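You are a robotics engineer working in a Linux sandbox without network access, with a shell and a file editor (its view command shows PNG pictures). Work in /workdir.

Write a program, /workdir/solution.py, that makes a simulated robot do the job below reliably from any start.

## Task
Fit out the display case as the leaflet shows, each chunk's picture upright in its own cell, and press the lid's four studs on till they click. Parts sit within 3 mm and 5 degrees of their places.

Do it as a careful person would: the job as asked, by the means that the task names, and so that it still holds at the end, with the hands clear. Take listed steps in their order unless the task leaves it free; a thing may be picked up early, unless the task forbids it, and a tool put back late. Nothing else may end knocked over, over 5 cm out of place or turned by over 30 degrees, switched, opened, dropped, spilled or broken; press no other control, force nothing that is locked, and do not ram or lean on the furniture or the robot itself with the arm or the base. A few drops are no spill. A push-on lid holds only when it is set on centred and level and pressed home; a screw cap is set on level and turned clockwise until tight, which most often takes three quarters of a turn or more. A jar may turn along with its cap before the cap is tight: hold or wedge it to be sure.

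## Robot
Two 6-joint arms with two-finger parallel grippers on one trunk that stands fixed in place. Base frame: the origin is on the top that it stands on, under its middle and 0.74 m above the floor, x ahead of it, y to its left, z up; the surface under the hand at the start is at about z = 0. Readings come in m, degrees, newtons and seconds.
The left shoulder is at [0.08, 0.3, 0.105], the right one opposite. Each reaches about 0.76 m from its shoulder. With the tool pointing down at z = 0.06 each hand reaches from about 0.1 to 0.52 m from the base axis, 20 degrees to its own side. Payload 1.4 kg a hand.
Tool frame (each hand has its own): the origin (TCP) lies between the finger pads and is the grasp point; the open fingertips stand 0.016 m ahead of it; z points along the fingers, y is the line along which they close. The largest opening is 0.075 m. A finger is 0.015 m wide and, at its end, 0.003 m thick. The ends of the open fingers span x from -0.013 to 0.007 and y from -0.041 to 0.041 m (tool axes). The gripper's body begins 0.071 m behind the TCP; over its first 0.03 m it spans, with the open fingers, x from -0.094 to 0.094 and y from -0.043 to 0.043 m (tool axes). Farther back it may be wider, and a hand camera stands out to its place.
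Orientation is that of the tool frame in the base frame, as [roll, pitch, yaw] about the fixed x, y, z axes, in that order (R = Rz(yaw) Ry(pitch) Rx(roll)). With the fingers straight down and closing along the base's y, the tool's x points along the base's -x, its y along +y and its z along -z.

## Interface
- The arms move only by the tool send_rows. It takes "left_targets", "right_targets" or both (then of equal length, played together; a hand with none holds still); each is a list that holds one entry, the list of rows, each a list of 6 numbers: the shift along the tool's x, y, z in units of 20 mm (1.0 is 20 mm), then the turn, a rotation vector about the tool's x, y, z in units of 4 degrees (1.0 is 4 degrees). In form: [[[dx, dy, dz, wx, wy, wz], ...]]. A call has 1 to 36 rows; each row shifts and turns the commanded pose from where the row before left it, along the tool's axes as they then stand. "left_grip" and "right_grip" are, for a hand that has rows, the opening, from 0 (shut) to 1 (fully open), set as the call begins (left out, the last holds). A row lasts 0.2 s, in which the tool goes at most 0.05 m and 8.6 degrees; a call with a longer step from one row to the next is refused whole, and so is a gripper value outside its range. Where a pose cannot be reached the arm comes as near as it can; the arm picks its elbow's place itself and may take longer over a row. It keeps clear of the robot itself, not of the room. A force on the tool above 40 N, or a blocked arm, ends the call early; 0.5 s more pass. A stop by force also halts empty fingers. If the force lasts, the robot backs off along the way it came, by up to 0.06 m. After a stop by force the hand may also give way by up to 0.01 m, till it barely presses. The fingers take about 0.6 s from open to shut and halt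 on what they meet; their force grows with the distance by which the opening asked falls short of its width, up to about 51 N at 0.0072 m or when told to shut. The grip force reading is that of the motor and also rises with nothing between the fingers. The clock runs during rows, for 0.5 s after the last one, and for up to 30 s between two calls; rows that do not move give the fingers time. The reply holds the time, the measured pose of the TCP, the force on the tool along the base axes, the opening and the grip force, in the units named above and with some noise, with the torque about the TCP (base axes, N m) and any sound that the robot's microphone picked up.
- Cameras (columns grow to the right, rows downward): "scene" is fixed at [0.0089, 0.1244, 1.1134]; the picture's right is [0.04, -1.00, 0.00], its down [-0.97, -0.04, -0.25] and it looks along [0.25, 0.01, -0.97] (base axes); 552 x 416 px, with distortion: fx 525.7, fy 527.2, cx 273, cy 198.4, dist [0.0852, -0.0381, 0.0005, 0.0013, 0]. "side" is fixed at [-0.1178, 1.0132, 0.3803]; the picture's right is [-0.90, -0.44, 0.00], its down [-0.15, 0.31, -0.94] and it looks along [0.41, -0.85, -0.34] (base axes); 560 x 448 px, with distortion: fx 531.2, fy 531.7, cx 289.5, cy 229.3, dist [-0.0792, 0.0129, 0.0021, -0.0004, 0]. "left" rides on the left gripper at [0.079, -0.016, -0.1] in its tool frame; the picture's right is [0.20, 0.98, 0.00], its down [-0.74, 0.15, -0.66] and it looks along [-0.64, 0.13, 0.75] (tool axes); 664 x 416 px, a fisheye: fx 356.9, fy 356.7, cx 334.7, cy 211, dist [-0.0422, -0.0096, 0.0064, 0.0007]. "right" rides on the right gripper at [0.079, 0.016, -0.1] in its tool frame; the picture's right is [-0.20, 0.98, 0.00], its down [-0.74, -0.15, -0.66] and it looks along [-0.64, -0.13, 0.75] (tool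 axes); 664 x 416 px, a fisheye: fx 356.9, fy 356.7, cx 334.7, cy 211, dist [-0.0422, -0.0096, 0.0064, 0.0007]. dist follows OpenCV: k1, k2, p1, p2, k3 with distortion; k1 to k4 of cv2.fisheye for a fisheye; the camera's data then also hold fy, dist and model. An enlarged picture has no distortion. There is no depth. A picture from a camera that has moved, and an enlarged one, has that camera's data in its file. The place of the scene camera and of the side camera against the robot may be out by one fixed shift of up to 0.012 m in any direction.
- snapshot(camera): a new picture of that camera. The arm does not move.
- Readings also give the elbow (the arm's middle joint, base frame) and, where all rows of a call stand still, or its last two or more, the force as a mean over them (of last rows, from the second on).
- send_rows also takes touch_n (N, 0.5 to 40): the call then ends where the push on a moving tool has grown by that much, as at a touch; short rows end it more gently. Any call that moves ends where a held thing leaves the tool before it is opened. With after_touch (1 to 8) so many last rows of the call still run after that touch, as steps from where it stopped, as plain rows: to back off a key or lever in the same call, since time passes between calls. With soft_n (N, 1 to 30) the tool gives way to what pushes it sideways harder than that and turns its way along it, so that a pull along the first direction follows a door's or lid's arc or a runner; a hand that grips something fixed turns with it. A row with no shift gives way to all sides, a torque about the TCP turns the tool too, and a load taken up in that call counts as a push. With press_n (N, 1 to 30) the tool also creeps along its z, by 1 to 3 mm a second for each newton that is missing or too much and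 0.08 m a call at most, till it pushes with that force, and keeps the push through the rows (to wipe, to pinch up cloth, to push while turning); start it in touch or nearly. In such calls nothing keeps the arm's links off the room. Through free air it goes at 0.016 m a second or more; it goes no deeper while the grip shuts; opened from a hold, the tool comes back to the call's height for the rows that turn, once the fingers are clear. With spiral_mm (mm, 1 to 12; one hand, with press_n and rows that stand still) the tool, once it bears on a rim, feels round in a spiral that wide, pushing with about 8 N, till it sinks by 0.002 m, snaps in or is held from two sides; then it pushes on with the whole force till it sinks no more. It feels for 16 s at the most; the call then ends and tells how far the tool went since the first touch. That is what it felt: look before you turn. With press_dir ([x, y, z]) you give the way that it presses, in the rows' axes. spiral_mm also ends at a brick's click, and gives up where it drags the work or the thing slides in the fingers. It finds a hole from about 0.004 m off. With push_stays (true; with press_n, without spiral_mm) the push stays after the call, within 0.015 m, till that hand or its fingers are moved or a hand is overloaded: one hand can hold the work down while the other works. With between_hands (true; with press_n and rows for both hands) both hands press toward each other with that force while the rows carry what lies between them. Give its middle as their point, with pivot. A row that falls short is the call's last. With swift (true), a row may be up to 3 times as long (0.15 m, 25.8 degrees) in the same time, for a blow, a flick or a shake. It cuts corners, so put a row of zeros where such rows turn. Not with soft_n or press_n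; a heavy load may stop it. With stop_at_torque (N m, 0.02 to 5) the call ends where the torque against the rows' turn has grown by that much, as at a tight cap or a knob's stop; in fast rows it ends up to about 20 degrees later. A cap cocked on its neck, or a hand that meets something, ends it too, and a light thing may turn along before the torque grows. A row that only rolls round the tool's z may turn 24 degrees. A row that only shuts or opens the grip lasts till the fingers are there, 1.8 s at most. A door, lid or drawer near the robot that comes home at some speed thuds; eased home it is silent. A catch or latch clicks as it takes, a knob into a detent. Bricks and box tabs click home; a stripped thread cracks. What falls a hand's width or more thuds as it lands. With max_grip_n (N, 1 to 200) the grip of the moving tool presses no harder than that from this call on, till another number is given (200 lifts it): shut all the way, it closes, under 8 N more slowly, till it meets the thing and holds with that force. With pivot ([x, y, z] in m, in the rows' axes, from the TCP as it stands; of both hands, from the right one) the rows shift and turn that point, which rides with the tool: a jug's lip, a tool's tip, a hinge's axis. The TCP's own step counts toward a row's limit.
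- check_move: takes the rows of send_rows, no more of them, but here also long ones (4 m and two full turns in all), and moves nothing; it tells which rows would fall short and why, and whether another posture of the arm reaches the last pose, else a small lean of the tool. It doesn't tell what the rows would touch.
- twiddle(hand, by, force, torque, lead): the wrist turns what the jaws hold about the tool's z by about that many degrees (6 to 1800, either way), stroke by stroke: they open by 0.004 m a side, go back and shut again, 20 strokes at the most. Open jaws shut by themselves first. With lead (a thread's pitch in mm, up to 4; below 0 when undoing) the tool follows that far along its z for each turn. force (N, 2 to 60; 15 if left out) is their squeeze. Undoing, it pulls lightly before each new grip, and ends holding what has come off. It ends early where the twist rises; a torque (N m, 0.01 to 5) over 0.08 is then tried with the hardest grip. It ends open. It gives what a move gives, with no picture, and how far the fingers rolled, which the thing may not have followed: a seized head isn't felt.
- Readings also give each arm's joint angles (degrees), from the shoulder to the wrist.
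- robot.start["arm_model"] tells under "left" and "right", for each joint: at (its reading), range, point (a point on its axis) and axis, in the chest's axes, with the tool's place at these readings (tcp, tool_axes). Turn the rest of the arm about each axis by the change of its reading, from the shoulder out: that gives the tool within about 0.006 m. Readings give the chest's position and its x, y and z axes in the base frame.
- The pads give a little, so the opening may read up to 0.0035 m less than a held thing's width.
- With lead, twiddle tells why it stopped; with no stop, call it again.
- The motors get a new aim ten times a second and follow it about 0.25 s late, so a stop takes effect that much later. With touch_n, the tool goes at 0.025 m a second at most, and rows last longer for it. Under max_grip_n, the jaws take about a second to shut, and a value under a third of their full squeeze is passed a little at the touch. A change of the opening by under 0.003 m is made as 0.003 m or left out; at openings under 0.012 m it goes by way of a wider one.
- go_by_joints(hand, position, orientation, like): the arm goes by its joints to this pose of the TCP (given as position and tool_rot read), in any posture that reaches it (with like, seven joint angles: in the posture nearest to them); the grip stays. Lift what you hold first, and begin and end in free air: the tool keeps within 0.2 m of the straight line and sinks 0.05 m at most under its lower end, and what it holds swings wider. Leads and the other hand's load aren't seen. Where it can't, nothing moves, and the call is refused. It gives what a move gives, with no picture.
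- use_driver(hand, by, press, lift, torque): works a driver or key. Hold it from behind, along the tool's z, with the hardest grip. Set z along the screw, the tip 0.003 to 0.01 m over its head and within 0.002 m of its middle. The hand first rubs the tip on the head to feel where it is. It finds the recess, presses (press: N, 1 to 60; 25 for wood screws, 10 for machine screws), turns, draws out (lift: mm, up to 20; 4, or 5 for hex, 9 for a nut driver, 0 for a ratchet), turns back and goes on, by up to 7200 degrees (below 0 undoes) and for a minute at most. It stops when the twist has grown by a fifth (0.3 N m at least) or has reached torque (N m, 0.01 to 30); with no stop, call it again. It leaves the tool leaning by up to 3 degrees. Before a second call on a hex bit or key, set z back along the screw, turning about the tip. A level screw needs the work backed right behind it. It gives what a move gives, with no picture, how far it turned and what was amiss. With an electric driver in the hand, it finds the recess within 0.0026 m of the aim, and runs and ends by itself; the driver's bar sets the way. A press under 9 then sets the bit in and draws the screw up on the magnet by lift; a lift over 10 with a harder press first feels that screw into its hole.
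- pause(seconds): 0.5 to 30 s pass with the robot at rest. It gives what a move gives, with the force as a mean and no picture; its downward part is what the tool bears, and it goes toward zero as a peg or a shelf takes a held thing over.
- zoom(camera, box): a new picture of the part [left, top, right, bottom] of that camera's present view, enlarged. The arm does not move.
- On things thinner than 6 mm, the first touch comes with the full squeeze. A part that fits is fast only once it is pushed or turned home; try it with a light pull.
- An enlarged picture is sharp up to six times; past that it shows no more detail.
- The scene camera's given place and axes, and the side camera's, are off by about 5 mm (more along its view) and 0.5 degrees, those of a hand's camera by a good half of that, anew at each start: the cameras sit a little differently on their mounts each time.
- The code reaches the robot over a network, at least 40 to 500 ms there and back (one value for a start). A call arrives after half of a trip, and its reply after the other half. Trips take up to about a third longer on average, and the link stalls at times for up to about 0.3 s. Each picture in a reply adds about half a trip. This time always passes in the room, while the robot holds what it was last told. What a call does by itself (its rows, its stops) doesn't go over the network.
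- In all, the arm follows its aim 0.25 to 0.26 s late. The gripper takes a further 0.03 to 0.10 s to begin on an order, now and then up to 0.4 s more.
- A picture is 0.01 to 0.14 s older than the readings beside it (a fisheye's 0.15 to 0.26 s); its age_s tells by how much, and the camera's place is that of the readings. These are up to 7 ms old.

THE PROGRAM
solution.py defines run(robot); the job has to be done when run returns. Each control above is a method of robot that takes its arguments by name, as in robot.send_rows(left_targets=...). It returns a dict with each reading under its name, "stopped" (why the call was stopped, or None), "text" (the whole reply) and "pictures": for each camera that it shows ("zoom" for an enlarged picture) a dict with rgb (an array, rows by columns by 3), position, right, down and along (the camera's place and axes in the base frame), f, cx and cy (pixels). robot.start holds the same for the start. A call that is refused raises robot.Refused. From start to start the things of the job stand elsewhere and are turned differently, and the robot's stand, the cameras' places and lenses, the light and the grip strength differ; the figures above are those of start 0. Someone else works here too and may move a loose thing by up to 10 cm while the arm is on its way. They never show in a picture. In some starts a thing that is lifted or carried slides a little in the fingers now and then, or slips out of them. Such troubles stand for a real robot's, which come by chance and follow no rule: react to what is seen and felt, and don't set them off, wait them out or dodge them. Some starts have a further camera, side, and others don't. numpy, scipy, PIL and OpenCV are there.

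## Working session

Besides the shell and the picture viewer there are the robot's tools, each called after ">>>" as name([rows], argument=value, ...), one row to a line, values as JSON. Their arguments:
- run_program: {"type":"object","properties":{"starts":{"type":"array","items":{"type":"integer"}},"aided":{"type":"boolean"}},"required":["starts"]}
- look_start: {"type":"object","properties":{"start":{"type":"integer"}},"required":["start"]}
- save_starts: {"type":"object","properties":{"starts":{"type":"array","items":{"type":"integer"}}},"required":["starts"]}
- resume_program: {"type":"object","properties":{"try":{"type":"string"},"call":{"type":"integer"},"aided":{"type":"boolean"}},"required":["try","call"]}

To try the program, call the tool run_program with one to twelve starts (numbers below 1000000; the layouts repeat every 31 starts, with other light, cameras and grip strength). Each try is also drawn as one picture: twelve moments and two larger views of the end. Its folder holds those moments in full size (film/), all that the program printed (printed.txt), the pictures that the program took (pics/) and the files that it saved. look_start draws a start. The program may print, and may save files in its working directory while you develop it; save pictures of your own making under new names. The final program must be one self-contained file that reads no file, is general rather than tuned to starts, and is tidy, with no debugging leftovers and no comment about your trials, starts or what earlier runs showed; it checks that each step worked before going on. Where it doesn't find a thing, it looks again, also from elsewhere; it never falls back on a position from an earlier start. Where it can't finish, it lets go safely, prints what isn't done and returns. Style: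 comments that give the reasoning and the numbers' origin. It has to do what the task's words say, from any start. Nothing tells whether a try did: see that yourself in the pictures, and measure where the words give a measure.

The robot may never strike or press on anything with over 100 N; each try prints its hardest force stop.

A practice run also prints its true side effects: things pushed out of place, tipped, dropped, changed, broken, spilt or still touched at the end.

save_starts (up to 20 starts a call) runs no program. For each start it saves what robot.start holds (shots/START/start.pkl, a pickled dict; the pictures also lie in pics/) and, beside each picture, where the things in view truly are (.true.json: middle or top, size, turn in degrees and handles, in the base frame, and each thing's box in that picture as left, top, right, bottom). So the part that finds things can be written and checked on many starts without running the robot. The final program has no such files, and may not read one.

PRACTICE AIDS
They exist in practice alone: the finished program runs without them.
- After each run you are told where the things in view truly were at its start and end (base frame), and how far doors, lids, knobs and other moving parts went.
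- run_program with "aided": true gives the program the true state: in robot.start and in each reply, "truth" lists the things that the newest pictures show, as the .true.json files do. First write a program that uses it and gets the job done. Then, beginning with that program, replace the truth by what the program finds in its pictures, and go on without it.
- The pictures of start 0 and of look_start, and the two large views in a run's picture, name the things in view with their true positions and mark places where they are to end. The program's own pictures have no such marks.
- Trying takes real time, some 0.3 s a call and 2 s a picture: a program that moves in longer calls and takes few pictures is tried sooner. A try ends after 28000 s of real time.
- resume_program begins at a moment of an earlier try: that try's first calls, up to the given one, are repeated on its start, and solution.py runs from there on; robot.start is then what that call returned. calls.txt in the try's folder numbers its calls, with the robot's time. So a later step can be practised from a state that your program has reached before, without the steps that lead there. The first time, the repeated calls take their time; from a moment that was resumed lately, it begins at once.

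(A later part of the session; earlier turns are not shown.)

```bash
cd /workdir && cat src/50_kin.py src/55_hand.py src/60_belief.py src/65_arm.py
```

```text
# ---------------------------------------------------------------- the arm's kinematics
# Lengths and ranges are those of robot.start["arm_model"]. My six joints: swing about the
# upright, three pitches (shoulder, elbow, wrist), the wrist's sideways lean, and the roll.

BASES = {"left": np.array([0.06, 0.3, 0.105]), "right": np.array([0.06, -0.3, 0.105])}
SHOULDER, UPPER_ARM, FOREARM, FOREARM_BEND, WRIST_LINK = 0.02, 0.264, 0.2522, 13.76 * DEG, 0.074
WRIST_TO_TCP = np.array([0.0445, 0.0, 0.166])
LOWEST = np.array([-148, -88, 2, -88, -88, -118]) * DEG
HIGHEST = np.array([148, 118, 175, 88, 88, 118]) * DEG


def about(axis, angles):
    """Rotation matrices about x, y or z (0, 1, 2) for an array of angles."""
    R = np.zeros(np.shape(angles) + (3, 3))
    i, j = (axis + 1) % 3, (axis + 2) % 3
    R[..., axis, axis] = 1
    R[..., i, i] = R[..., j, j] = np.cos(angles)
    R[..., j, i] = np.sin(angles)
    R[..., i, j] = -R[..., j, i]
    return R


def skeleton(side, q):
    """Shoulder, elbow, forearm's end and wrist centre (... x 4 x 3) at joint angles q (... x 6)."""
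    pitch = np.cumsum(q[..., 1:4], -1) - [0, FOREARM_BEND, 0]
    links = np.stack([np.sin(pitch), 0 * pitch, np.cos(pitch)], -1) * [[UPPER_ARM], [FOREARM], [WRIST_LINK]]
    points = np.cumsum(np.concatenate([0 * links[..., :1, :] + [SHOULDER, 0, 0], links], -2), -2)
    return BASES[side] + points @ about(2, -q[..., 0])


def tool_pose(side, q):
    T = np.zeros(q.shape[:-1] + (4, 4))
    T[..., :3, :3] = about(2, q[..., 0]) @ about(1, q[..., 1:4].sum(-1)) @ about(0, q[..., 4]) @ about(2, q[..., 5])
    T[..., :3, 3] = skeleton(side, q)[..., 3, :] + T[..., :3, :3] @ WRIST_TO_TCP
    T[..., 3, 3] = 1
    return T


def joints_for(side, T):
    """Joint angles, elbow up, for tool poses (... x 4 x 4); NaN beyond the arm's length."""
    wrist = T[..., :3, 3] - T[..., :3, :3] @ WRIST_TO_TCP - BASES[side]
    swing = np.arctan2(wrist[..., 1], wrist[..., 0])
    R = about(2, -swing) @ T[..., :3, :3]
    pitch = np.arctan2(R[..., 0, 2], R[..., 2, 2]) % (2 * np.pi)
    lean = -np.arcsin(np.clip(R[..., 1, 2], -1, 1))
    roll = np.arctan2(R[..., 1, 0], R[..., 1, 1])
    out = np.hypot(wrist[..., 0], wrist[..., 1]) - SHOULDER - WRIST_LINK * np.sin(pitch)
    up = wrist[..., 2] - WRIST_LINK * np.cos(pitch)
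    cosine = (out ** 2 + up ** 2 - UPPER_ARM ** 2 - FOREARM ** 2) / (2 * UPPER_ARM * FOREARM)
    bend = np.arccos(np.where(np.abs(cosine) < 1, cosine, np.nan))
    shoulder = np.arctan2(out, up) - np.arctan2(FOREARM * np.sin(bend), UPPER_ARM + FOREARM * np.cos(bend))
    elbow = bend + FOREARM_BEND
    return np.stack([swing, shoulder, elbow, pitch - shoulder - elbow, lean, roll], -1)


# ---------------------------------------------------------------- the hand
# Tool frame, millimetres. A finger's edge toward the camera is straight; the other one slants.
# Each level: z, x of the slanting edge, thickness.

FINGER_LEVELS = [(15.5, -5.5, 3), (-12, -31, 8), (-34, -51, 17), (-47, -92, 23), (-55, -92, 26)]
FINGER_EDGE, WIDEST = 7, 0.075
MOUNTS = {"left": nudge([0.079, -0.016, -0.1, -0.5997, -0.488, 1.3039]),        # the cameras, as designed
          "right": nudge([0.079, 0.016, -0.1, -0.515, -0.6326, 1.69])}


def finger_corners(gap, side, extra=0.0):
    """A finger's four corners at each level, grown by extra millimetres."""
    inner = gap / 2 / MM
    return np.array([box((x - 1.4 * extra, FINGER_EDGE + extra),
                         (side * (inner - extra / 2), side * (inner + thickness + extra)), (z + extra,))
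                     for z, x, thickness in FINGER_LEVELS])


@functools.lru_cache(None)
def hand_shape(gap):
    pieces = [box((-95, 10), (-50, 50), (-86, -51)), box((-75, -14), (-30, 30), (-190, -86)),
              box((66, 104), (-34, 34), (-128, -93)), box((-14, 70), (-22, 22), (-140, -105))]
    for side in -1, 1:
        levels = finger_corners(gap, side, 1.2)
        pieces += [np.vstack(pair) for pair in zip(levels, levels[1:])]
    return Shape([(points, HIDING) for points in pieces])


def hand_balls(side, gap):
    """The hand as balls (x, y, z, radius): bare points on the fingers' ends, with room to spare elsewhere."""
    balls = [(0.085, MOUNTS[side][1, 3], -0.11, 0.019), (0.05, 0, -0.12, 0.016), (0.015, 0, -0.125, 0.016)]
    balls += [(x, y, -0.069, 0.024) for x in (-0.08, -0.043, -0.006) for y in (-0.033, 0, 0.033)]
    balls += [(-0.0445, 0, z, 0.036) for z in (-0.11, -0.14, -0.17)]
    for finger in -1, 1:
        levels = finger_corners(gap, finger)
        for k, radius, count in (0, 0.0, 7), (1, 2 * MM, 3), (2, 5 * MM, 3):
            points = np.linspace(levels[k], levels[k + 1], count)[k > 0:].reshape(-1, 3)
            balls += [(*point, radius) for point in points]
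    return np.array(balls)


def limb_balls(side, q):
    """Upper arm, forearm and wrist motors as balls: centres (... x n x 3) and radii."""
    joints = skeleton(side, q)
    motor = joints[..., 3, :] + (about(2, q[..., 0]) @ about(1, q[..., 1:4].sum(-1)))[..., 0] * -0.065
    shares = np.array([[0.6, 0.4, 0], [0.4, 0.6, 0], [0.2, 0.8, 0], [0, 1, 0], [0, 0.7, 0.3], [0, 0.35, 0.65], [0, 0, 1]])
    centres = [shares @ joints[..., :3, :], motor[..., None, :], (motor + joints[..., 2, :] - joints[..., 3, :])[..., None, :]]
    return np.concatenate(centres, -2), np.array([0.036, 0.036, 0.04, 0.07, 0.06, 0.05, 0.045, 0.045, 0.025])


class FingerOutline:
    """The open fingers as their own camera sees them; fitting it tells how the camera sits on the hand."""

    def __init__(self, gap):
        g = gap / 2 / MM
        strokes = [((7, g + 20.34, -42), (7, g + 10.32, -18)), ((7, g + 6.81, -7), (7, g + 3.44, 12)),
                   ((7, g + 2.2, 15.48), (7, g + 0.5, 15.48)), ((-10.32, g, 10), (-38.51, g + 1.5, -22))]
        one = np.vstack([line(np.array(a) * MM, np.array(b) * MM, pitch * MM)
                         for (a, b), pitch in zip(strokes, (1.9, 1.4, 0.4, 1.9))])
        self.edges = np.vstack([one, one * [1, -1, 1, 1, -1, 1]])
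        self.steps = np.outer(np.repeat([1, -1], len(one)), [-0.05, -0.2, 0.6])

    def outline(self, picture, T, others):
        _, uv, normal = edge_pixels(picture, T, self.edges)
        keep = picture.inside(uv)
        return self.edges[keep, :3], normal[keep], self.steps[keep]


# ---------------------------------------------------------------- what is believed about the room

class Belief:
    """One Kalman filter over all that is uncertain: the cameras' seats, the errors of the arms'
    readings and the things' poses. A picture of one thing so improves the aim at all others.
    It also serves as the room's own frame."""

    def __init__(self):
        self.cov, self.members = np.zeros((0, 0)), []

    def admit(self, member, cov):
        member.span = slice(len(self.cov), len(self.cov) + len(cov))
        self.cov = np.pad(self.cov, (0, len(cov)))
        self.members.append(member)
        self.loosen(member, cov)

    def loosen(self, member, cov, keep=1.0):
        """Keep that share of what was known of a member, and add this much uncertainty."""
        keep = np.ones(len(cov)) * keep
        self.cov[member.span] *= keep[:, None]
        self.cov[:, member.span] *= keep
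        self.cov[member.span, member.span] += cov

    def locate(self):
        return np.eye(4), np.zeros((6, len(self.cov)))

    def between(self, a, b):
        """Pose of b in the frame of a, and how it changes with the filter's state."""
        (A, Ja), (B, Jb) = a.locate(), b.locate()
        G = inverse(A) @ B
        return G, Jb - adjoint(inverse(G)) @ Ja

    def learn(self, J, fit, floor):
        """Take in a fit; floor is the error that the models and lenses leave however good it looks."""
        damping = np.linalg.inv(np.eye(6) + fit.information @ (J @ self.cov @ J.T + floor))
        gain = self.cov @ J.T @ damping
        change = gain @ fit.pull
        self.cov = self.cov - gain @ fit.information @ J @ self.cov
        self.cov = (self.cov + self.cov.T) / 2
        for member in self.members:
            member.correct(change[member.span])


class Frame:
    """A roughly known pose that rides on a parent: the room, a hand or another thing."""

    def __init__(self, belief, parent, local, cov):
        self.belief, self.parent, self.local = belief, parent, local
        belief.admit(self, cov)

    @property
    def T(self):
        return self.locate()[0]

    def locate(self):
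        T, J = self.parent.locate()
        J = adjoint(inverse(self.local)) @ J
        J[:, self.span] += np.eye(6)
        return T @ self.local, J

    def correct(self, change):
        self.local = self.local @ nudge(change)

    def loosen(self, shift, angle):
        self.belief.loosen(self, spread(shift, angle))

    def assume(self, local, shift, angle):
        """Take it as known, to within so much, that it lies at this pose on its parent."""
        information = np.linalg.inv(spread(shift, angle))
        told = Fit(local, None, information, information @ as_six(inverse(self.local) @ local))
        self.belief.learn(self.belief.between(self.parent, self)[1], told, 0)

    def reset(self, parent, local, cov):
        self.parent, self.local = parent, local
        self.belief.loosen(self, cov, keep=0.0)

    def ride_on(self, parent):
        self.local, J = self.belief.between(parent, self)
        self.parent = parent
        change = np.eye(len(self.belief.cov))
        change[self.span] = J
        self.belief.cov = change @ self.belief.cov @ change.T


# ---------------------------------------------------------------- moving an arm

class Setback(Exception):
    """A step did not go as planned."""


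class Arm:
    """Takes true poses and sends the commands that lead there. The true joint angles are the read
    ones plus a fixed offset, a sag in step with the joint's load, and the gears' play."""

    OFFSET_SD = np.array([1.2, 1.2, 1.2, 1.5, 2.0, 2.0]) * DEG
    SAG, SAG_SD = np.array([0, 0.04, 0.3, 0.6, 0.5, 0]) * DEG, np.array([0, 0.08, 0.15, 0.3, 0.4, 0]) * DEG   # per N m
    PLAY_SD = np.array([0.12, 0.05, 0.06, 0.12, 0.16, 0.13]) * DEG
    ROW = np.repeat([0.02, 4 * DEG], 3)         # the units of send_rows

    def __init__(self, robot, side, belief):
        self.robot, self.side, self.belief = robot, side, belief
        self.error = np.array([np.zeros(6), self.SAG, np.zeros(6)])
        belief.admit(self, np.diag(np.r_[self.OFFSET_SD, self.SAG_SD, self.PLAY_SD] ** 2))
        self.camera = Frame(belief, self, MOUNTS[side], spread([1.5 * MM, 1.5 * MM, 4 * MM], 0.35 * DEG))
        self.q, self.load = None, None
        self.take(robot.start)
        self.command = self.reading

    def take(self, reply):
        roll, pitch, yaw = np.array(reply[self.side + "_tool_rot"]) * DEG
        self.reading = pose(reply[self.side + "_position"], about(2, yaw) @ about(1, pitch) @ about(0, roll))
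        self.gap, self.reply = reply[self.side + "_finger_gap"], reply
        q = joints_for(self.side, self.reading)
        if self.q is not None:      # a joint that moves by more than its play may come to rest anywhere in it
            moved = np.abs(q - self.q)
            keep = np.exp(-0.02 - moved / (0.5 * DEG))
            self.error[2] *= keep
            drift = (0.05 * DEG) ** 2 * moved
            self.belief.loosen(self, np.diag(np.r_[drift, np.zeros(6), (1 - keep ** 2) * self.PLAY_SD ** 2]),
                               np.r_[np.ones(12), keep])
        self.q = q

    def loads(self, q):
        """Gravity's torque on each joint, less that of a middling posture; the masses are rough guesses."""
        near = q + np.vstack([np.zeros(6), 1e-5 * np.eye(6)])
        height = skeleton(self.side, near)[..., 2] @ [0.65, 1.1, 0.9, 0.4]
        height += tool_pose(self.side, near)[:, 2] @ [-0.0445, 0, -0.09, 1]
        return 9.81 * (height[0] - height[1:]) / 1e-5 - [0, 7.4, 5.6, 0, 0, 0]

    def misreading(self, q):
        return self.error[0] + self.error[1] * self.loads(q) + self.error[2]

    @property
    def joints(self):
        return self.q + self.misreading(self.q)

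    @property
    def T(self):
        return tool_pose(self.side, self.joints)

    def locate(self):
        T, *near = tool_pose(self.side, self.joints + np.vstack([np.zeros(6), 1e-4 * np.eye(6)]))
        each = np.array([as_six(inverse(T) @ N) for N in near]).T / 1e-4
        J = np.zeros((6, len(self.belief.cov)))
        J[:, self.span] = np.c_[each, each * self.loads(self.q), each]
        return T, J

    def correct(self, change):
        self.error += change.reshape(3, 6)

    def solids(self, q=None):
        """The arm as (shape, pose) pairs, to tell what it hides and what it stands in the way of."""
        q = self.joints if q is None else q
        cube = block((-1, 1), (-1, 1), (-1, 1)) @ about(2, -q[0])
        lumps = [centre + cube * radius for centre, radius in zip(*limb_balls(self.side, q))]
        limbs = [[BASES[self.side] + 0.04 * cube, lumps[2]], lumps[3:7], lumps[6:]]
        return [(Shape([(np.vstack(limb), HIDING) for limb in limbs]), np.eye(4)),
                (hand_shape(round(self.gap, 3)), tool_pose(self.side, q))]

    def send(self, commands, gap=None, **options):
        """Run through these commanded poses, one row each. Tells why the robot stopped early, if it did."""
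        if gap is not None:
            options[self.side + "_grip"] = float(np.clip(gap / WIDEST, 0, 1))
        for first in range(0, len(commands), 36):
            rows = []
            for T in commands[first:first + 36]:
                rows.append((as_six(inverse(self.command) @ T) / self.ROW).tolist())
                self.command = T
            self.take(self.robot.send_rows(**{self.side + "_targets": [rows]}, **options))
            trace("send", self.side, len(rows), options, self.reply)
            if self.reply["stopped"] or "press_n" in options:
                self.command = self.reading
                return self.reply["stopped"]
        return None

    def commands_along(self, path, step, rest=2):
        """Rows along a fine path of true joint angles, easing in and out, with some still rows at the end."""
        poses = tool_pose(self.side, np.array([q - self.misreading(q) for q in path]))
        lag = apart(poses[0], self.command)
        changes = np.array([apart(A, B) for A, B in zip(poses, poses[1:])])
        effort = np.maximum(np.linalg.norm(changes[:, :3], axis=1) / step, np.linalg.norm(changes[:, 3:], axis=1) / (7 * DEG))
        effort = np.r_[0, np.cumsum(effort + 1e-9)]
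        count = int(effort[-1] + 2.0)
        pace = np.minimum(np.minimum(np.arange(count) + 1, count - np.arange(count)), 2.5)
        commands = []
        for done in np.cumsum(pace) / pace.sum():
            at = np.interp(done * effort[-1], effort, np.arange(len(poses)))
            k = min(int(at), len(changes) - 1)
            commands.append(advanced(poses[k], (at - k) * changes[k] + (1 - done) * lag))
        return commands + commands[-1:] * rest

    def straight(self, *goals):
        """Joint angles along straight lines of the tool through these poses."""
        corners = [self.T, *goals]
        poses = [advanced(A, share * apart(A, B)) for A, B in zip(corners, goals) for share in np.linspace(0, 1, 6)]
        path = joints_for(self.side, np.array(poses))
        if np.isnan(path).any():
            raise Setback("out of reach")
        return path

    def follow(self, path, step=0.04, gap=None, free=True):
        """Go along a path that should meet nothing; free: it ends touching nothing, too."""
        stopped = self.send(self.commands_along(path, step), gap)
        short = length(apart(self.reading, self.command)[:3])
        if free or short > 0.02:
            self.command = self.reading         # from here on, steps count from where the arm came to rest
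        if stopped or short > 0.02:
            raise Setback(f"the {self.side} arm was held up")

    def move(self, *goals, step=0.015, gap=None, free=True):
        self.follow(self.straight(*goals), step, gap, free)

    def settle(self, goal, gap=None):
        """Go to a nearby pose exactly. Friction leaves a joint up to a third of a degree off its
        command; a shiver that dies away brings it to the middle of that band."""
        commands = self.commands_along(self.straight(goal), 0.015, rest=0)
        q = joints_for(self.side, commands[-1])
        swing = np.linspace(0.6, 0.1, 10) * (-1) ** np.arange(10) * DEG
        shiver = tool_pose(self.side, q + np.outer(swing, [1, 0.7, -1, 1, 1, 1]))
        if self.send(commands + list(shiver) + commands[-1:] * 2, gap):
            raise Setback(f"the {self.side} arm was held up")

    def grip(self, gap, **options):
        self.send([self.command] * 5, gap, **options)
```

```bash
cd /workdir && cat src/70_room.py src/80_parts.py
```

```text
# ---------------------------------------------------------------- the room: looking, and keeping clear

class Thing(Frame):
    """A thing on the table. How it is searched for: stencil, the height and reach of that, the grid's
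    pitch, the turns to try, and the share of its outline that must show for it to count as seen."""

    stencil, level, reach, pitch, yaws, enough = None, 0.0, 0.2, 5 * MM, (0.0,), 0.55

    def __init__(self, belief, name, shape):
        super().__init__(belief, belief, np.eye(4), np.eye(6))
        self.name, self.shape, self.known = name, shape, False

    def stand(self, T, shift, angle):
        """Believe it to stand flat on the table at about T."""
        self.reset(self.belief, standing(*T[:2, 3], yaw_of(T)), spread([shift, shift, 0.2 * MM], [0.001, 0.001, angle]))

    def guesses(self, picture, area):
        return sweep(picture, self.stencil, self.level, self.reach, self.pitch, self.yaws, area)


class Case(Thing):
    stencil, level, yaws = staticmethod(case_stencil), RIM, np.arange(0, 180, 4) * DEG


class Rack(Thing):
    stencil, level, pitch, yaws, enough = staticmethod(rack_stencil), 0.0325, 4 * MM, np.arange(0, 360, 5) * DEG, 0.45


class Leaflet(Thing):
    stencil, reach, yaws, enough = staticmethod(leaflet_stencil), 0.25, np.arange(-40, 41, 2) * DEG, 0.6

    def guesses(self, picture, area):
        """The foot of the back wall looks much the same, but has no mat beyond its ends."""
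        back = mat_bounds(picture)[1, 0]
        return [T for T in super().guesses(picture, area) if T[0, 3] < back - 0.05]


# The robot's own fixed parts: each arm's foot plate and column, and the camera mast between them.
FIXTURES = [(Shape([(box((-40, 40), (-102, 102), (0, 4)), HIDING),
                    (np.vstack([circle(0.036, z, 12) for z in (0, 0.06)]), HIDING),
                    (np.vstack([circle(0.056, z, 12) for z in (0.06, 0.145)]), HIDING)]), standing(*base[:2]))
            for base in BASES.values()]
FIXTURES += [(Shape([(np.vstack([circle(0.052, z, 12) for z in (0, 0.06)]), HIDING),
                     (box((-250, 35), (-32, 32), (0, 800)), HIDING)]), np.eye(4))]
FOLDED = np.array([-55, 146, 25, 0, 0]) * DEG       # all joints but the swing: low and short, so it hides little


def lookouts():
    """Postures from which a hand's camera overlooks the table, either aslant or straight down."""
    postures = []
    for reach in 0.18, 0.27, 0.36:
        q = joints_for("left", pose(BASES["left"] + [reach, 0, 0.03], about(1, np.pi)))
        for swing, wrist in itertools.product(range(-130, 131, 13), [(0, 0), (0, 90), (0, -90), (-30, 90), (30, -90)]):
            postures.append(np.r_[swing * DEG, q[1:4], np.radians(wrist)])
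    return np.array(postures)


LOOKOUTS = lookouts()


class Room:
    def __init__(self, robot):
        self.robot, self.belief = robot, Belief()
        self.arms = [Arm(robot, side, self.belief) for side in BASES]
        self.lenses = {name: Picture(robot.start["pictures"][name], name) for name in ("scene", *BASES)}
        self.cameras = {arm.side: arm.camera for arm in self.arms}
        self.cameras["scene"] = Frame(self.belief, self.belief, self.lenses["scene"].T, spread([0.007, 0.007, 0.01], 0.6 * DEG))
        self.things, self.mat = [], None

    # ---- pictures

    def picture(self, camera, box=None):
        if box is None:
            result = Picture(self.robot.snapshot(camera=camera)["pictures"][camera], camera)
        else:
            result = Picture(self.robot.zoom(camera=camera, box=[int(v) for v in box])["pictures"]["zoom"], camera)
        result.T = self.cameras[camera].T
        trace("picture", result)
        return result

    def close_up(self, camera, points):
        """A picture enlarged to these points of the room, as far as they are in view."""
        lens = self.lenses[camera]
        uv = lens.project(carry(inverse(self.cameras[camera].T), points))
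        size = np.array([lens.width, lens.height])
        low, high = np.clip(uv.min(0) - 12, 0, size), np.clip(uv.max(0) + 12, 0, size)
        return self.picture(camera, np.r_[low, high] if (high - low > 20).all() else None)

    def sharp_scene(self):
        whole = self.picture("scene")
        size = np.array([whole.width, whole.height])
        boxes = [np.r_[np.maximum(size * cell // 3 - 6, 0), np.minimum(size * (cell + 1) // 3 + 6, size)]
                 for cell in np.array(list(np.ndindex(3, 3)))]
        return mosaic(whole, [self.picture("scene", box) for box in boxes])

    def calibrate_camera(self, arm):
        """Find how a hand's camera sits from where it sees the open fingers."""
        guess, J = self.belief.between(arm.camera, arm)
        fit = fit_edges([self.lenses[arm.side]], FingerOutline(arm.gap), guess, J @ self.belief.cov @ J.T)
        if fit.share > 0.4:
            self.belief.learn(J, fit, spread(0.15 * MM, 0.15 * DEG))

    # ---- measuring and finding

    def solids(self, without=(), arms=()):
        return (FIXTURES + [(thing.shape, thing.T) for thing in self.things if thing.known and thing not in without] +
                [solid for arm in arms for solid in arm.solids()])

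    def hidden(self, camera, points, solids):
        view = inverse(self.cameras[camera].T)
        X = carry(view, points)
        return cast([(shape, view @ T) for shape, T in solids], unit(X))[0] < np.linalg.norm(X, axis=1)

    def hand_of(self, frame):
        while frame is not self.belief and frame not in self.arms:
            frame = frame.parent
        return frame

    def fit(self, thing, pictures, cov):
        """Fit a thing about where it is believed to be. What stands or rides with it shifts along with it."""
        view = inverse(self.cameras[pictures[0].camera].T)
        guess = view @ thing.T
        along = [other for other in self.things
                 if other.known and other is not thing and self.hand_of(other) is self.hand_of(thing)]
        fixed = [(shape, view @ T) for shape, T in self.solids(along + [thing], self.arms * pictures[0].shows_arms)]
        along = [(other.shape, inverse(thing.T) @ other.T) for other in along]
        fit = thing.shape.fit(pictures, guess, cov + spread(0.05 * MM, 0.02 * DEG),
                              lambda T: fixed + [(shape, T @ offset) for shape, offset in along])
        trace("fit", thing, pictures, guess, fit, fixed + [(shape, fit.T @ offset) for shape, offset in along])
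        return fit

    def measure(self, thing, pictures, slack=None):
        """Refine a thing's pose from pictures, allowing that it has moved by slack. False if it is not seen."""
        slack = np.zeros((6, 6)) if slack is None else slack
        _, J = self.belief.between(self.cameras[pictures[0].camera], thing)
        fit = self.fit(thing, pictures, 2 * J @ self.belief.cov @ J.T + slack)
        if fit.share < thing.enough or fit.count < 10:
            return False
        self.belief.loosen(thing, slack)
        self.belief.learn(J, fit, spread(0.1 * MM, 0.05 * DEG))
        return True

    def find(self, thing, picture, area=TABLE):
        """Search a picture for a thing that stands somewhere on the table."""
        camera, before = self.cameras[picture.camera], (thing.parent, thing.local, self.belief.cov.copy())
        riders = [other for other in self.things if thing in (other, other.parent)]
        others, tried = self.solids(riders, self.arms * picture.shows_arms), []
        picture.T = camera.T
        for guess in thing.guesses(picture, area):
            if thing.reach < 0.1 and self.hidden(picture.camera, [guess[:3, 3] + UP * thing.level], others)[0]:
                continue
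            thing.stand(guess, 0.1, 1.0)
            G, J = self.belief.between(camera, thing)
            # The stencil has told the direction in which it lies, and its turn unless it tried only one.
            ray = unit(inverse(G)[:3, 3])
            told = np.diag([0, 0, 0, 0, 0, 0 if isinstance(thing.shape, Chunk) else (2.5 * DEG) ** -2])
            told = told + np.pad(np.eye(3) - np.outer(ray, ray), (0, 3)) / (1.2 * thing.pitch) ** 2
            fit = self.fit(thing, [picture], np.linalg.inv(np.linalg.inv(J @ self.belief.cov @ J.T) + told))
            tried.append((fit.share * (fit.count >= 20), len(tried), guess, J, fit))
            if len(tried) == 4 or tried[-1][0] > thing.enough + 0.15:
                break
        if not tried or max(tried)[0] < thing.enough:
            thing.parent, thing.local, self.belief.cov = before
            return False
        _, _, guess, J, fit = max(tried)
        thing.stand(guess, 0.1, 10.0)
        self.belief.learn(J, fit, spread(0.3 * MM, 0.1 * DEG))
        seen = camera.T @ fit.T
        thing.local, thing.known = standing(*thing.local[:2, 3], yaw_of(seen)), True
        return True

    # ---- keeping clear

    def clearance(self, arm, q, gap, load=None, without=(), other_arm=True):
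        """For each row of joint angles, the least distance of the arm from anything else.
        load is (thing, its pose in the hand); the things in without do not count."""
        balls = hand_balls(arm.side, gap)
        if load:
            thing, held = load
            points = np.vstack([thing.shape.corners[::1 + len(thing.shape.corners) // 24], thing.shape.edges[::5, :3]])
            balls = np.vstack([balls, np.c_[carry(held, points), np.zeros(len(points))]])
            without = [*without, thing]
        T = tool_pose(arm.side, q)
        hand = balls[:, :3] @ T[:, :3, :3].transpose(0, 2, 1) + T[:, None, :3, 3]
        limbs, thickness = limb_balls(arm.side, q)
        points, radii = np.concatenate([hand, limbs], 1), np.r_[balls[:, 3], thickness]
        # The table, and the walls that stand along the mat's far and right edges.
        room = np.minimum(points[..., 2], np.minimum(self.mat[1, 0] - points[..., 0], points[..., 1] - self.mat[0, 1]) - 0.01)
        for shape, place in self.solids(without, [other for other in self.arms if other is not arm and other_arm]):
            room = np.minimum(room, shape.clearance(place, points) - shape.berth)
        own = np.linalg.norm(hand[:, :, None] - limbs[:, None, :4], axis=3) - thickness[:4] - balls[:, 3:]
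        return np.minimum((room - radii).min(1), own.min((1, 2)) - 0.01)

    def route(self, arm, goal, gap):
        """A clear path of joint angles: straight if that will do, else by the shortest detour among many tried."""
        load = arm.load and (arm.load, arm.load.local)
        start, rng = arm.joints, np.random.default_rng(0)
        ends = self.clearance(arm, np.array([start, goal]), gap, load)
        lifted = joints_for(arm.side, tool_pose(arm.side, np.array([start, goal])) + pose(0.04 * UP) - np.eye(4))
        routes = [[], list(lifted), [np.r_[start[0], FOLDED]], [np.r_[goal[0], FOLDED]],
                  [np.r_[start[0], FOLDED], np.r_[goal[0], FOLDED]]]
        for size in np.linspace(0.1, 0.9, 120):
            aside = rng.standard_normal(6) * size * [0.4, 0.6, 0.6, 0.6, 0, 0.6]
            shares = np.sort(rng.random(2))
            routes.append([start + share * (goal - start) + aside for share in shares])
        routes = [np.array([start, *corners, goal]) for corners in routes
                  if all(((q > LOWEST + 0.04) & (q < HIGHEST - 0.04)).all() and q[2] > 0.5 for q in corners)]
        for corners in sorted(routes, key=lambda r: np.linalg.norm(np.diff(r, axis=0), axis=1).sum()):
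            path = np.vstack([np.linspace(a, b, int(np.abs(b - a).max() / (3 * DEG)) + 3) for a, b in zip(corners, corners[1:])])
            # Two centimetres of room, but near either end no more than there is at that end.
            from_ends = np.abs(path[:, None] - [start, goal]).max(2)
            needed = np.minimum(0.02, (ends - 2 * MM + 0.03 * from_ends).min(1))
            if (self.clearance(arm, path, gap, load) >= needed).all():
                return path
        raise Setback(f"no clear way for the {arm.side} arm")

    def travel(self, arm, goal, gap=None):
        for other in self.arms:
            if other is not arm and np.abs(other.q[1:] - FOLDED).max() > 0.2:
                self.park(other)
        arm.follow(self.route(arm, goal, max(arm.gap, gap or 0)), gap=gap)

    def park(self, arm, keep_in_view=None):
        """Fold an arm away, swung to where it hides the fewest of these points from the scene camera."""
        outward = np.sign(BASES[arm.side][1])
        postures = np.array([np.r_[swing * outward * DEG, FOLDED] for swing in (10, -10, 40, -35, 70, 100, 130)])
        postures = postures[self.clearance(arm, postures, arm.gap) > 0.025]
        if not len(postures):
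            raise Setback(f"no room to fold the {arm.side} arm")
        if keep_in_view is not None:
            postures = sorted(postures, key=lambda q: self.hidden("scene", keep_in_view, arm.solids(q)).sum())
        if np.abs(arm.joints - postures[0]).max() > 0.1:
            arm.follow(self.route(arm, postures[0], arm.gap))

    def look_from_elsewhere(self, points, facing=None, arms=None):
        """Bring a hand's camera to where it sees most of these points (of faces with these normals).
        Gives its picture and which points it shows; no picture if none can be seen."""
        views = []
        for arm in arms or self.arms:
            postures = LOOKOUTS[self.clearance(arm, LOOKOUTS, arm.gap, other_arm=False) > 0.025]
            hand = [(hand_shape(WIDEST), inverse(arm.camera.local))]
            for q, T in zip(postures, tool_pose(arm.side, postures) @ arm.camera.local):
                X, toward = carry(inverse(T), points), unit(T[:3, 3] - points)
                distance = np.linalg.norm(X, axis=1)
                square = (toward * (UP if facing is None else facing)).sum(1)
                shows = self.lenses[arm.side].inside(self.lenses[arm.side].project(X), 30) & (square > 0.4) & (distance < 0.42)
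                shows[shows] = np.isinf(cast(hand, unit(X[shows]))[0])
                views.append(((shows * (1 + square - distance)).sum(), arm, q, shows))
        for worth, arm, q, shows in sorted(views, key=lambda view: -view[0])[:5]:
            if worth > 0:
                try:
                    self.travel(arm, q, None if arm.load else WIDEST)
                    return self.picture(arm.side), shows
                except Setback:
                    continue
        return None, None

    def overview(self):
        """A sharp picture of the whole table, put together from two postures of the arms so that they hide little."""
        first = self.sharp_scene()
        if self.mat is None:
            self.mat = mat_bounds(first)
        arms = [solid for arm in self.arms for solid in arm.solids()]
        points, _, shows = from_above(first, 0, 0.02, self.mat)
        unseen = points[shows][self.hidden("scene", points[shows], arms)]
        for arm in self.arms:
            self.park(arm, unseen)
        second = self.sharp_scene()
        pixels = np.stack(np.meshgrid(np.arange(0, first.width, 8), np.arange(0, first.height, 8)), -1)
        ground = first.on_level(pixels.reshape(-1, 2), 0)
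        covered = self.hidden("scene", ground, [solid for arm in self.arms for solid in arm.solids()])
        covered = cv2.dilate(np.float32(covered).reshape(pixels.shape[:2]), np.ones((5, 5)))
        covered *= ~self.hidden("scene", ground, arms).reshape(covered.shape)
        blend = cv2.resize(cv2.blur(covered, (3, 3)), (first.width, first.height))[..., None]
        second.rgb, second.shows_arms = second.rgb + blend * (first.rgb - second.rgb), False
        return second


# ---------------------------------------------------------------- the parts and the ways to hold them

CARRY_HEIGHT = 0.105        # of the tool: a held part then passes 2 cm or more over the case and its lid
HALF_TURN = standing(0, 0, np.pi)


def grip_set(yaws, tilts, tip_height, contact=(-0.5, 10.5), along=0.0):
    """Tool poses in a part's frame, and a cost for each. The hand only ever tilts about the line along
    which it closes, so the pads stay upright. The pads' point contact (x, z in mm) lies over the part's
    middle, or that far from it toward the camera; the fingers' lowest corner is at tip_height."""
    grips, costs = [], []
    for (yaw, cost), tilt in itertools.product(yaws, tilts):
        R = about(1, np.pi - tilt * DEG)
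        lowest = min((R @ [x, 0, 15.5])[2] for x in (FINGER_EDGE, -5.5))
        place = np.array([-along - (R @ [contact[0], 0, contact[1]])[0], 0, tip_height - lowest]) * MM
        grips.append(standing(0, 0, yaw * DEG) @ pose(place, R))
        costs.append(cost + (tilt / 22) ** 2)
    return np.array(grips), np.array(costs)


def over(T, rise):
    """Where the tool waits before it goes to T: straight up by rise, then back along its own axis."""
    back = np.maximum(CARRY_HEIGHT - T[..., 2, 3] - rise, 0.015)
    result = T.copy()
    result[..., :3, 3] += rise * UP - back[..., None] * T[..., :3, 2]
    return result


def strain(side, T):
    """How near to its limits an arm is at these poses; infinite where it cannot get there."""
    q = joints_for(side, T)
    spare = np.minimum(np.minimum(q - LOWEST, HIGHEST - q).min(-1) - 3 * DEG, (q[..., 2] - 24 * DEG) / 2.5)
    return np.where(spare > 0, np.maximum(1 - spare / (9 * DEG), 0) ** 2, np.inf)


class Part(Thing):
    """A thing to be fitted. seats are its allowed poses in the case; width is what the fingers close on,
    opening what they come with; depth is how far it goes straight down into its seat."""

    symmetric, gives = True, (0.5, 0.7, 0.7, 1.0)

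    def __init__(self, belief, name, shape, seat):
        super().__init__(belief, name, shape)
        self.seat, self.fitted = seat, False

    @property
    def seats(self):
        return [self.seat, self.seat @ HALF_TURN][:1 + self.symmetric]

    def settle_in(self, planned):
        """Closing fingers draw a part to their middle and may turn it a little."""
        self.local = shifted(self.local, [0, -self.local[1, 3], 0])
        self.loosen(self.gives[0] * MM, np.array(self.gives[1:]) * DEG)


class Divider(Part):
    width, opening, depth, enough = (3 * MM, 8 * MM), 0.02, 0.036, 0.45

    def settle_in(self, planned):
        super().settle_in(planned)
        self.assume(planned, [0.1, 0.3 * MM, 0.1], [0.5 * DEG, 1.0, 0.3 * DEG])     # its faces lie on the pads


class LongDivider(Divider):
    # Held between the middle notch and the next.
    grips, costs = grip_set([(0, 0), (180, 0)], range(-10, 31, 5), 10, along=-18)


class ShortDivider(Divider):
    # Held off its middle, so that the fingers end up beside the long divider.
    grips, costs = grip_set([(0, 0), (180, 0)], range(-10, 31, 5), 14, along=27)


class ChunkPart(Part):
    level, reach, pitch, enough, symmetric = CHUNK_HEIGHT, 0.027, 3 * MM, 0.45, False
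    width, opening, depth, gives = (0.025, 0.039), 0.052, 0.036, (1.5, 1.5, 1.5, 7.0)
    # Its flattest sides are those above and below the picture.
    grips, costs = grip_set([(0, 0), (180, 0), (90, 0.5), (270, 0.5)], range(-20, 36, 5), 4, contact=(-2.5, 8))

    def stencil(self, x, y):
        return chunk_stencil(self.shape.paint)(x, y)


class LidPart(Part):
    stencil, level, reach, pitch, enough = staticmethod(brass_stencil), 0.0135, 0.024, 2 * MM, 0.4
    width, opening, depth = (0.017, 0.024), 0.04, 0.03
    grips, costs = grip_set([(yaw, 0) for yaw in range(0, 360, 30)], range(-10, 41, 5), 7)

    def guesses(self, picture, area):
        for knob in super().guesses(picture, area):
            yaw, haze = lid_yaw(picture, knob[:3, 3])
            if haze > 0.2:
                yield knob @ standing(0, 0, yaw)


class Stud(Part):
    stencil, level, reach, pitch, enough = staticmethod(brass_stencil), 0.008, 0.024, 2 * MM, 0.6
    width, opening, depth = (0.012, 0.018), 0.032, 0.02
    grips, costs = grip_set([(yaw, 0) for yaw in range(0, 360, 15)], range(-25, 46, 5), 3)

    @property
    def seats(self):
        return [self.seat @ standing(0, 0, yaw * DEG) for yaw in range(0, 360, 15)]
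```

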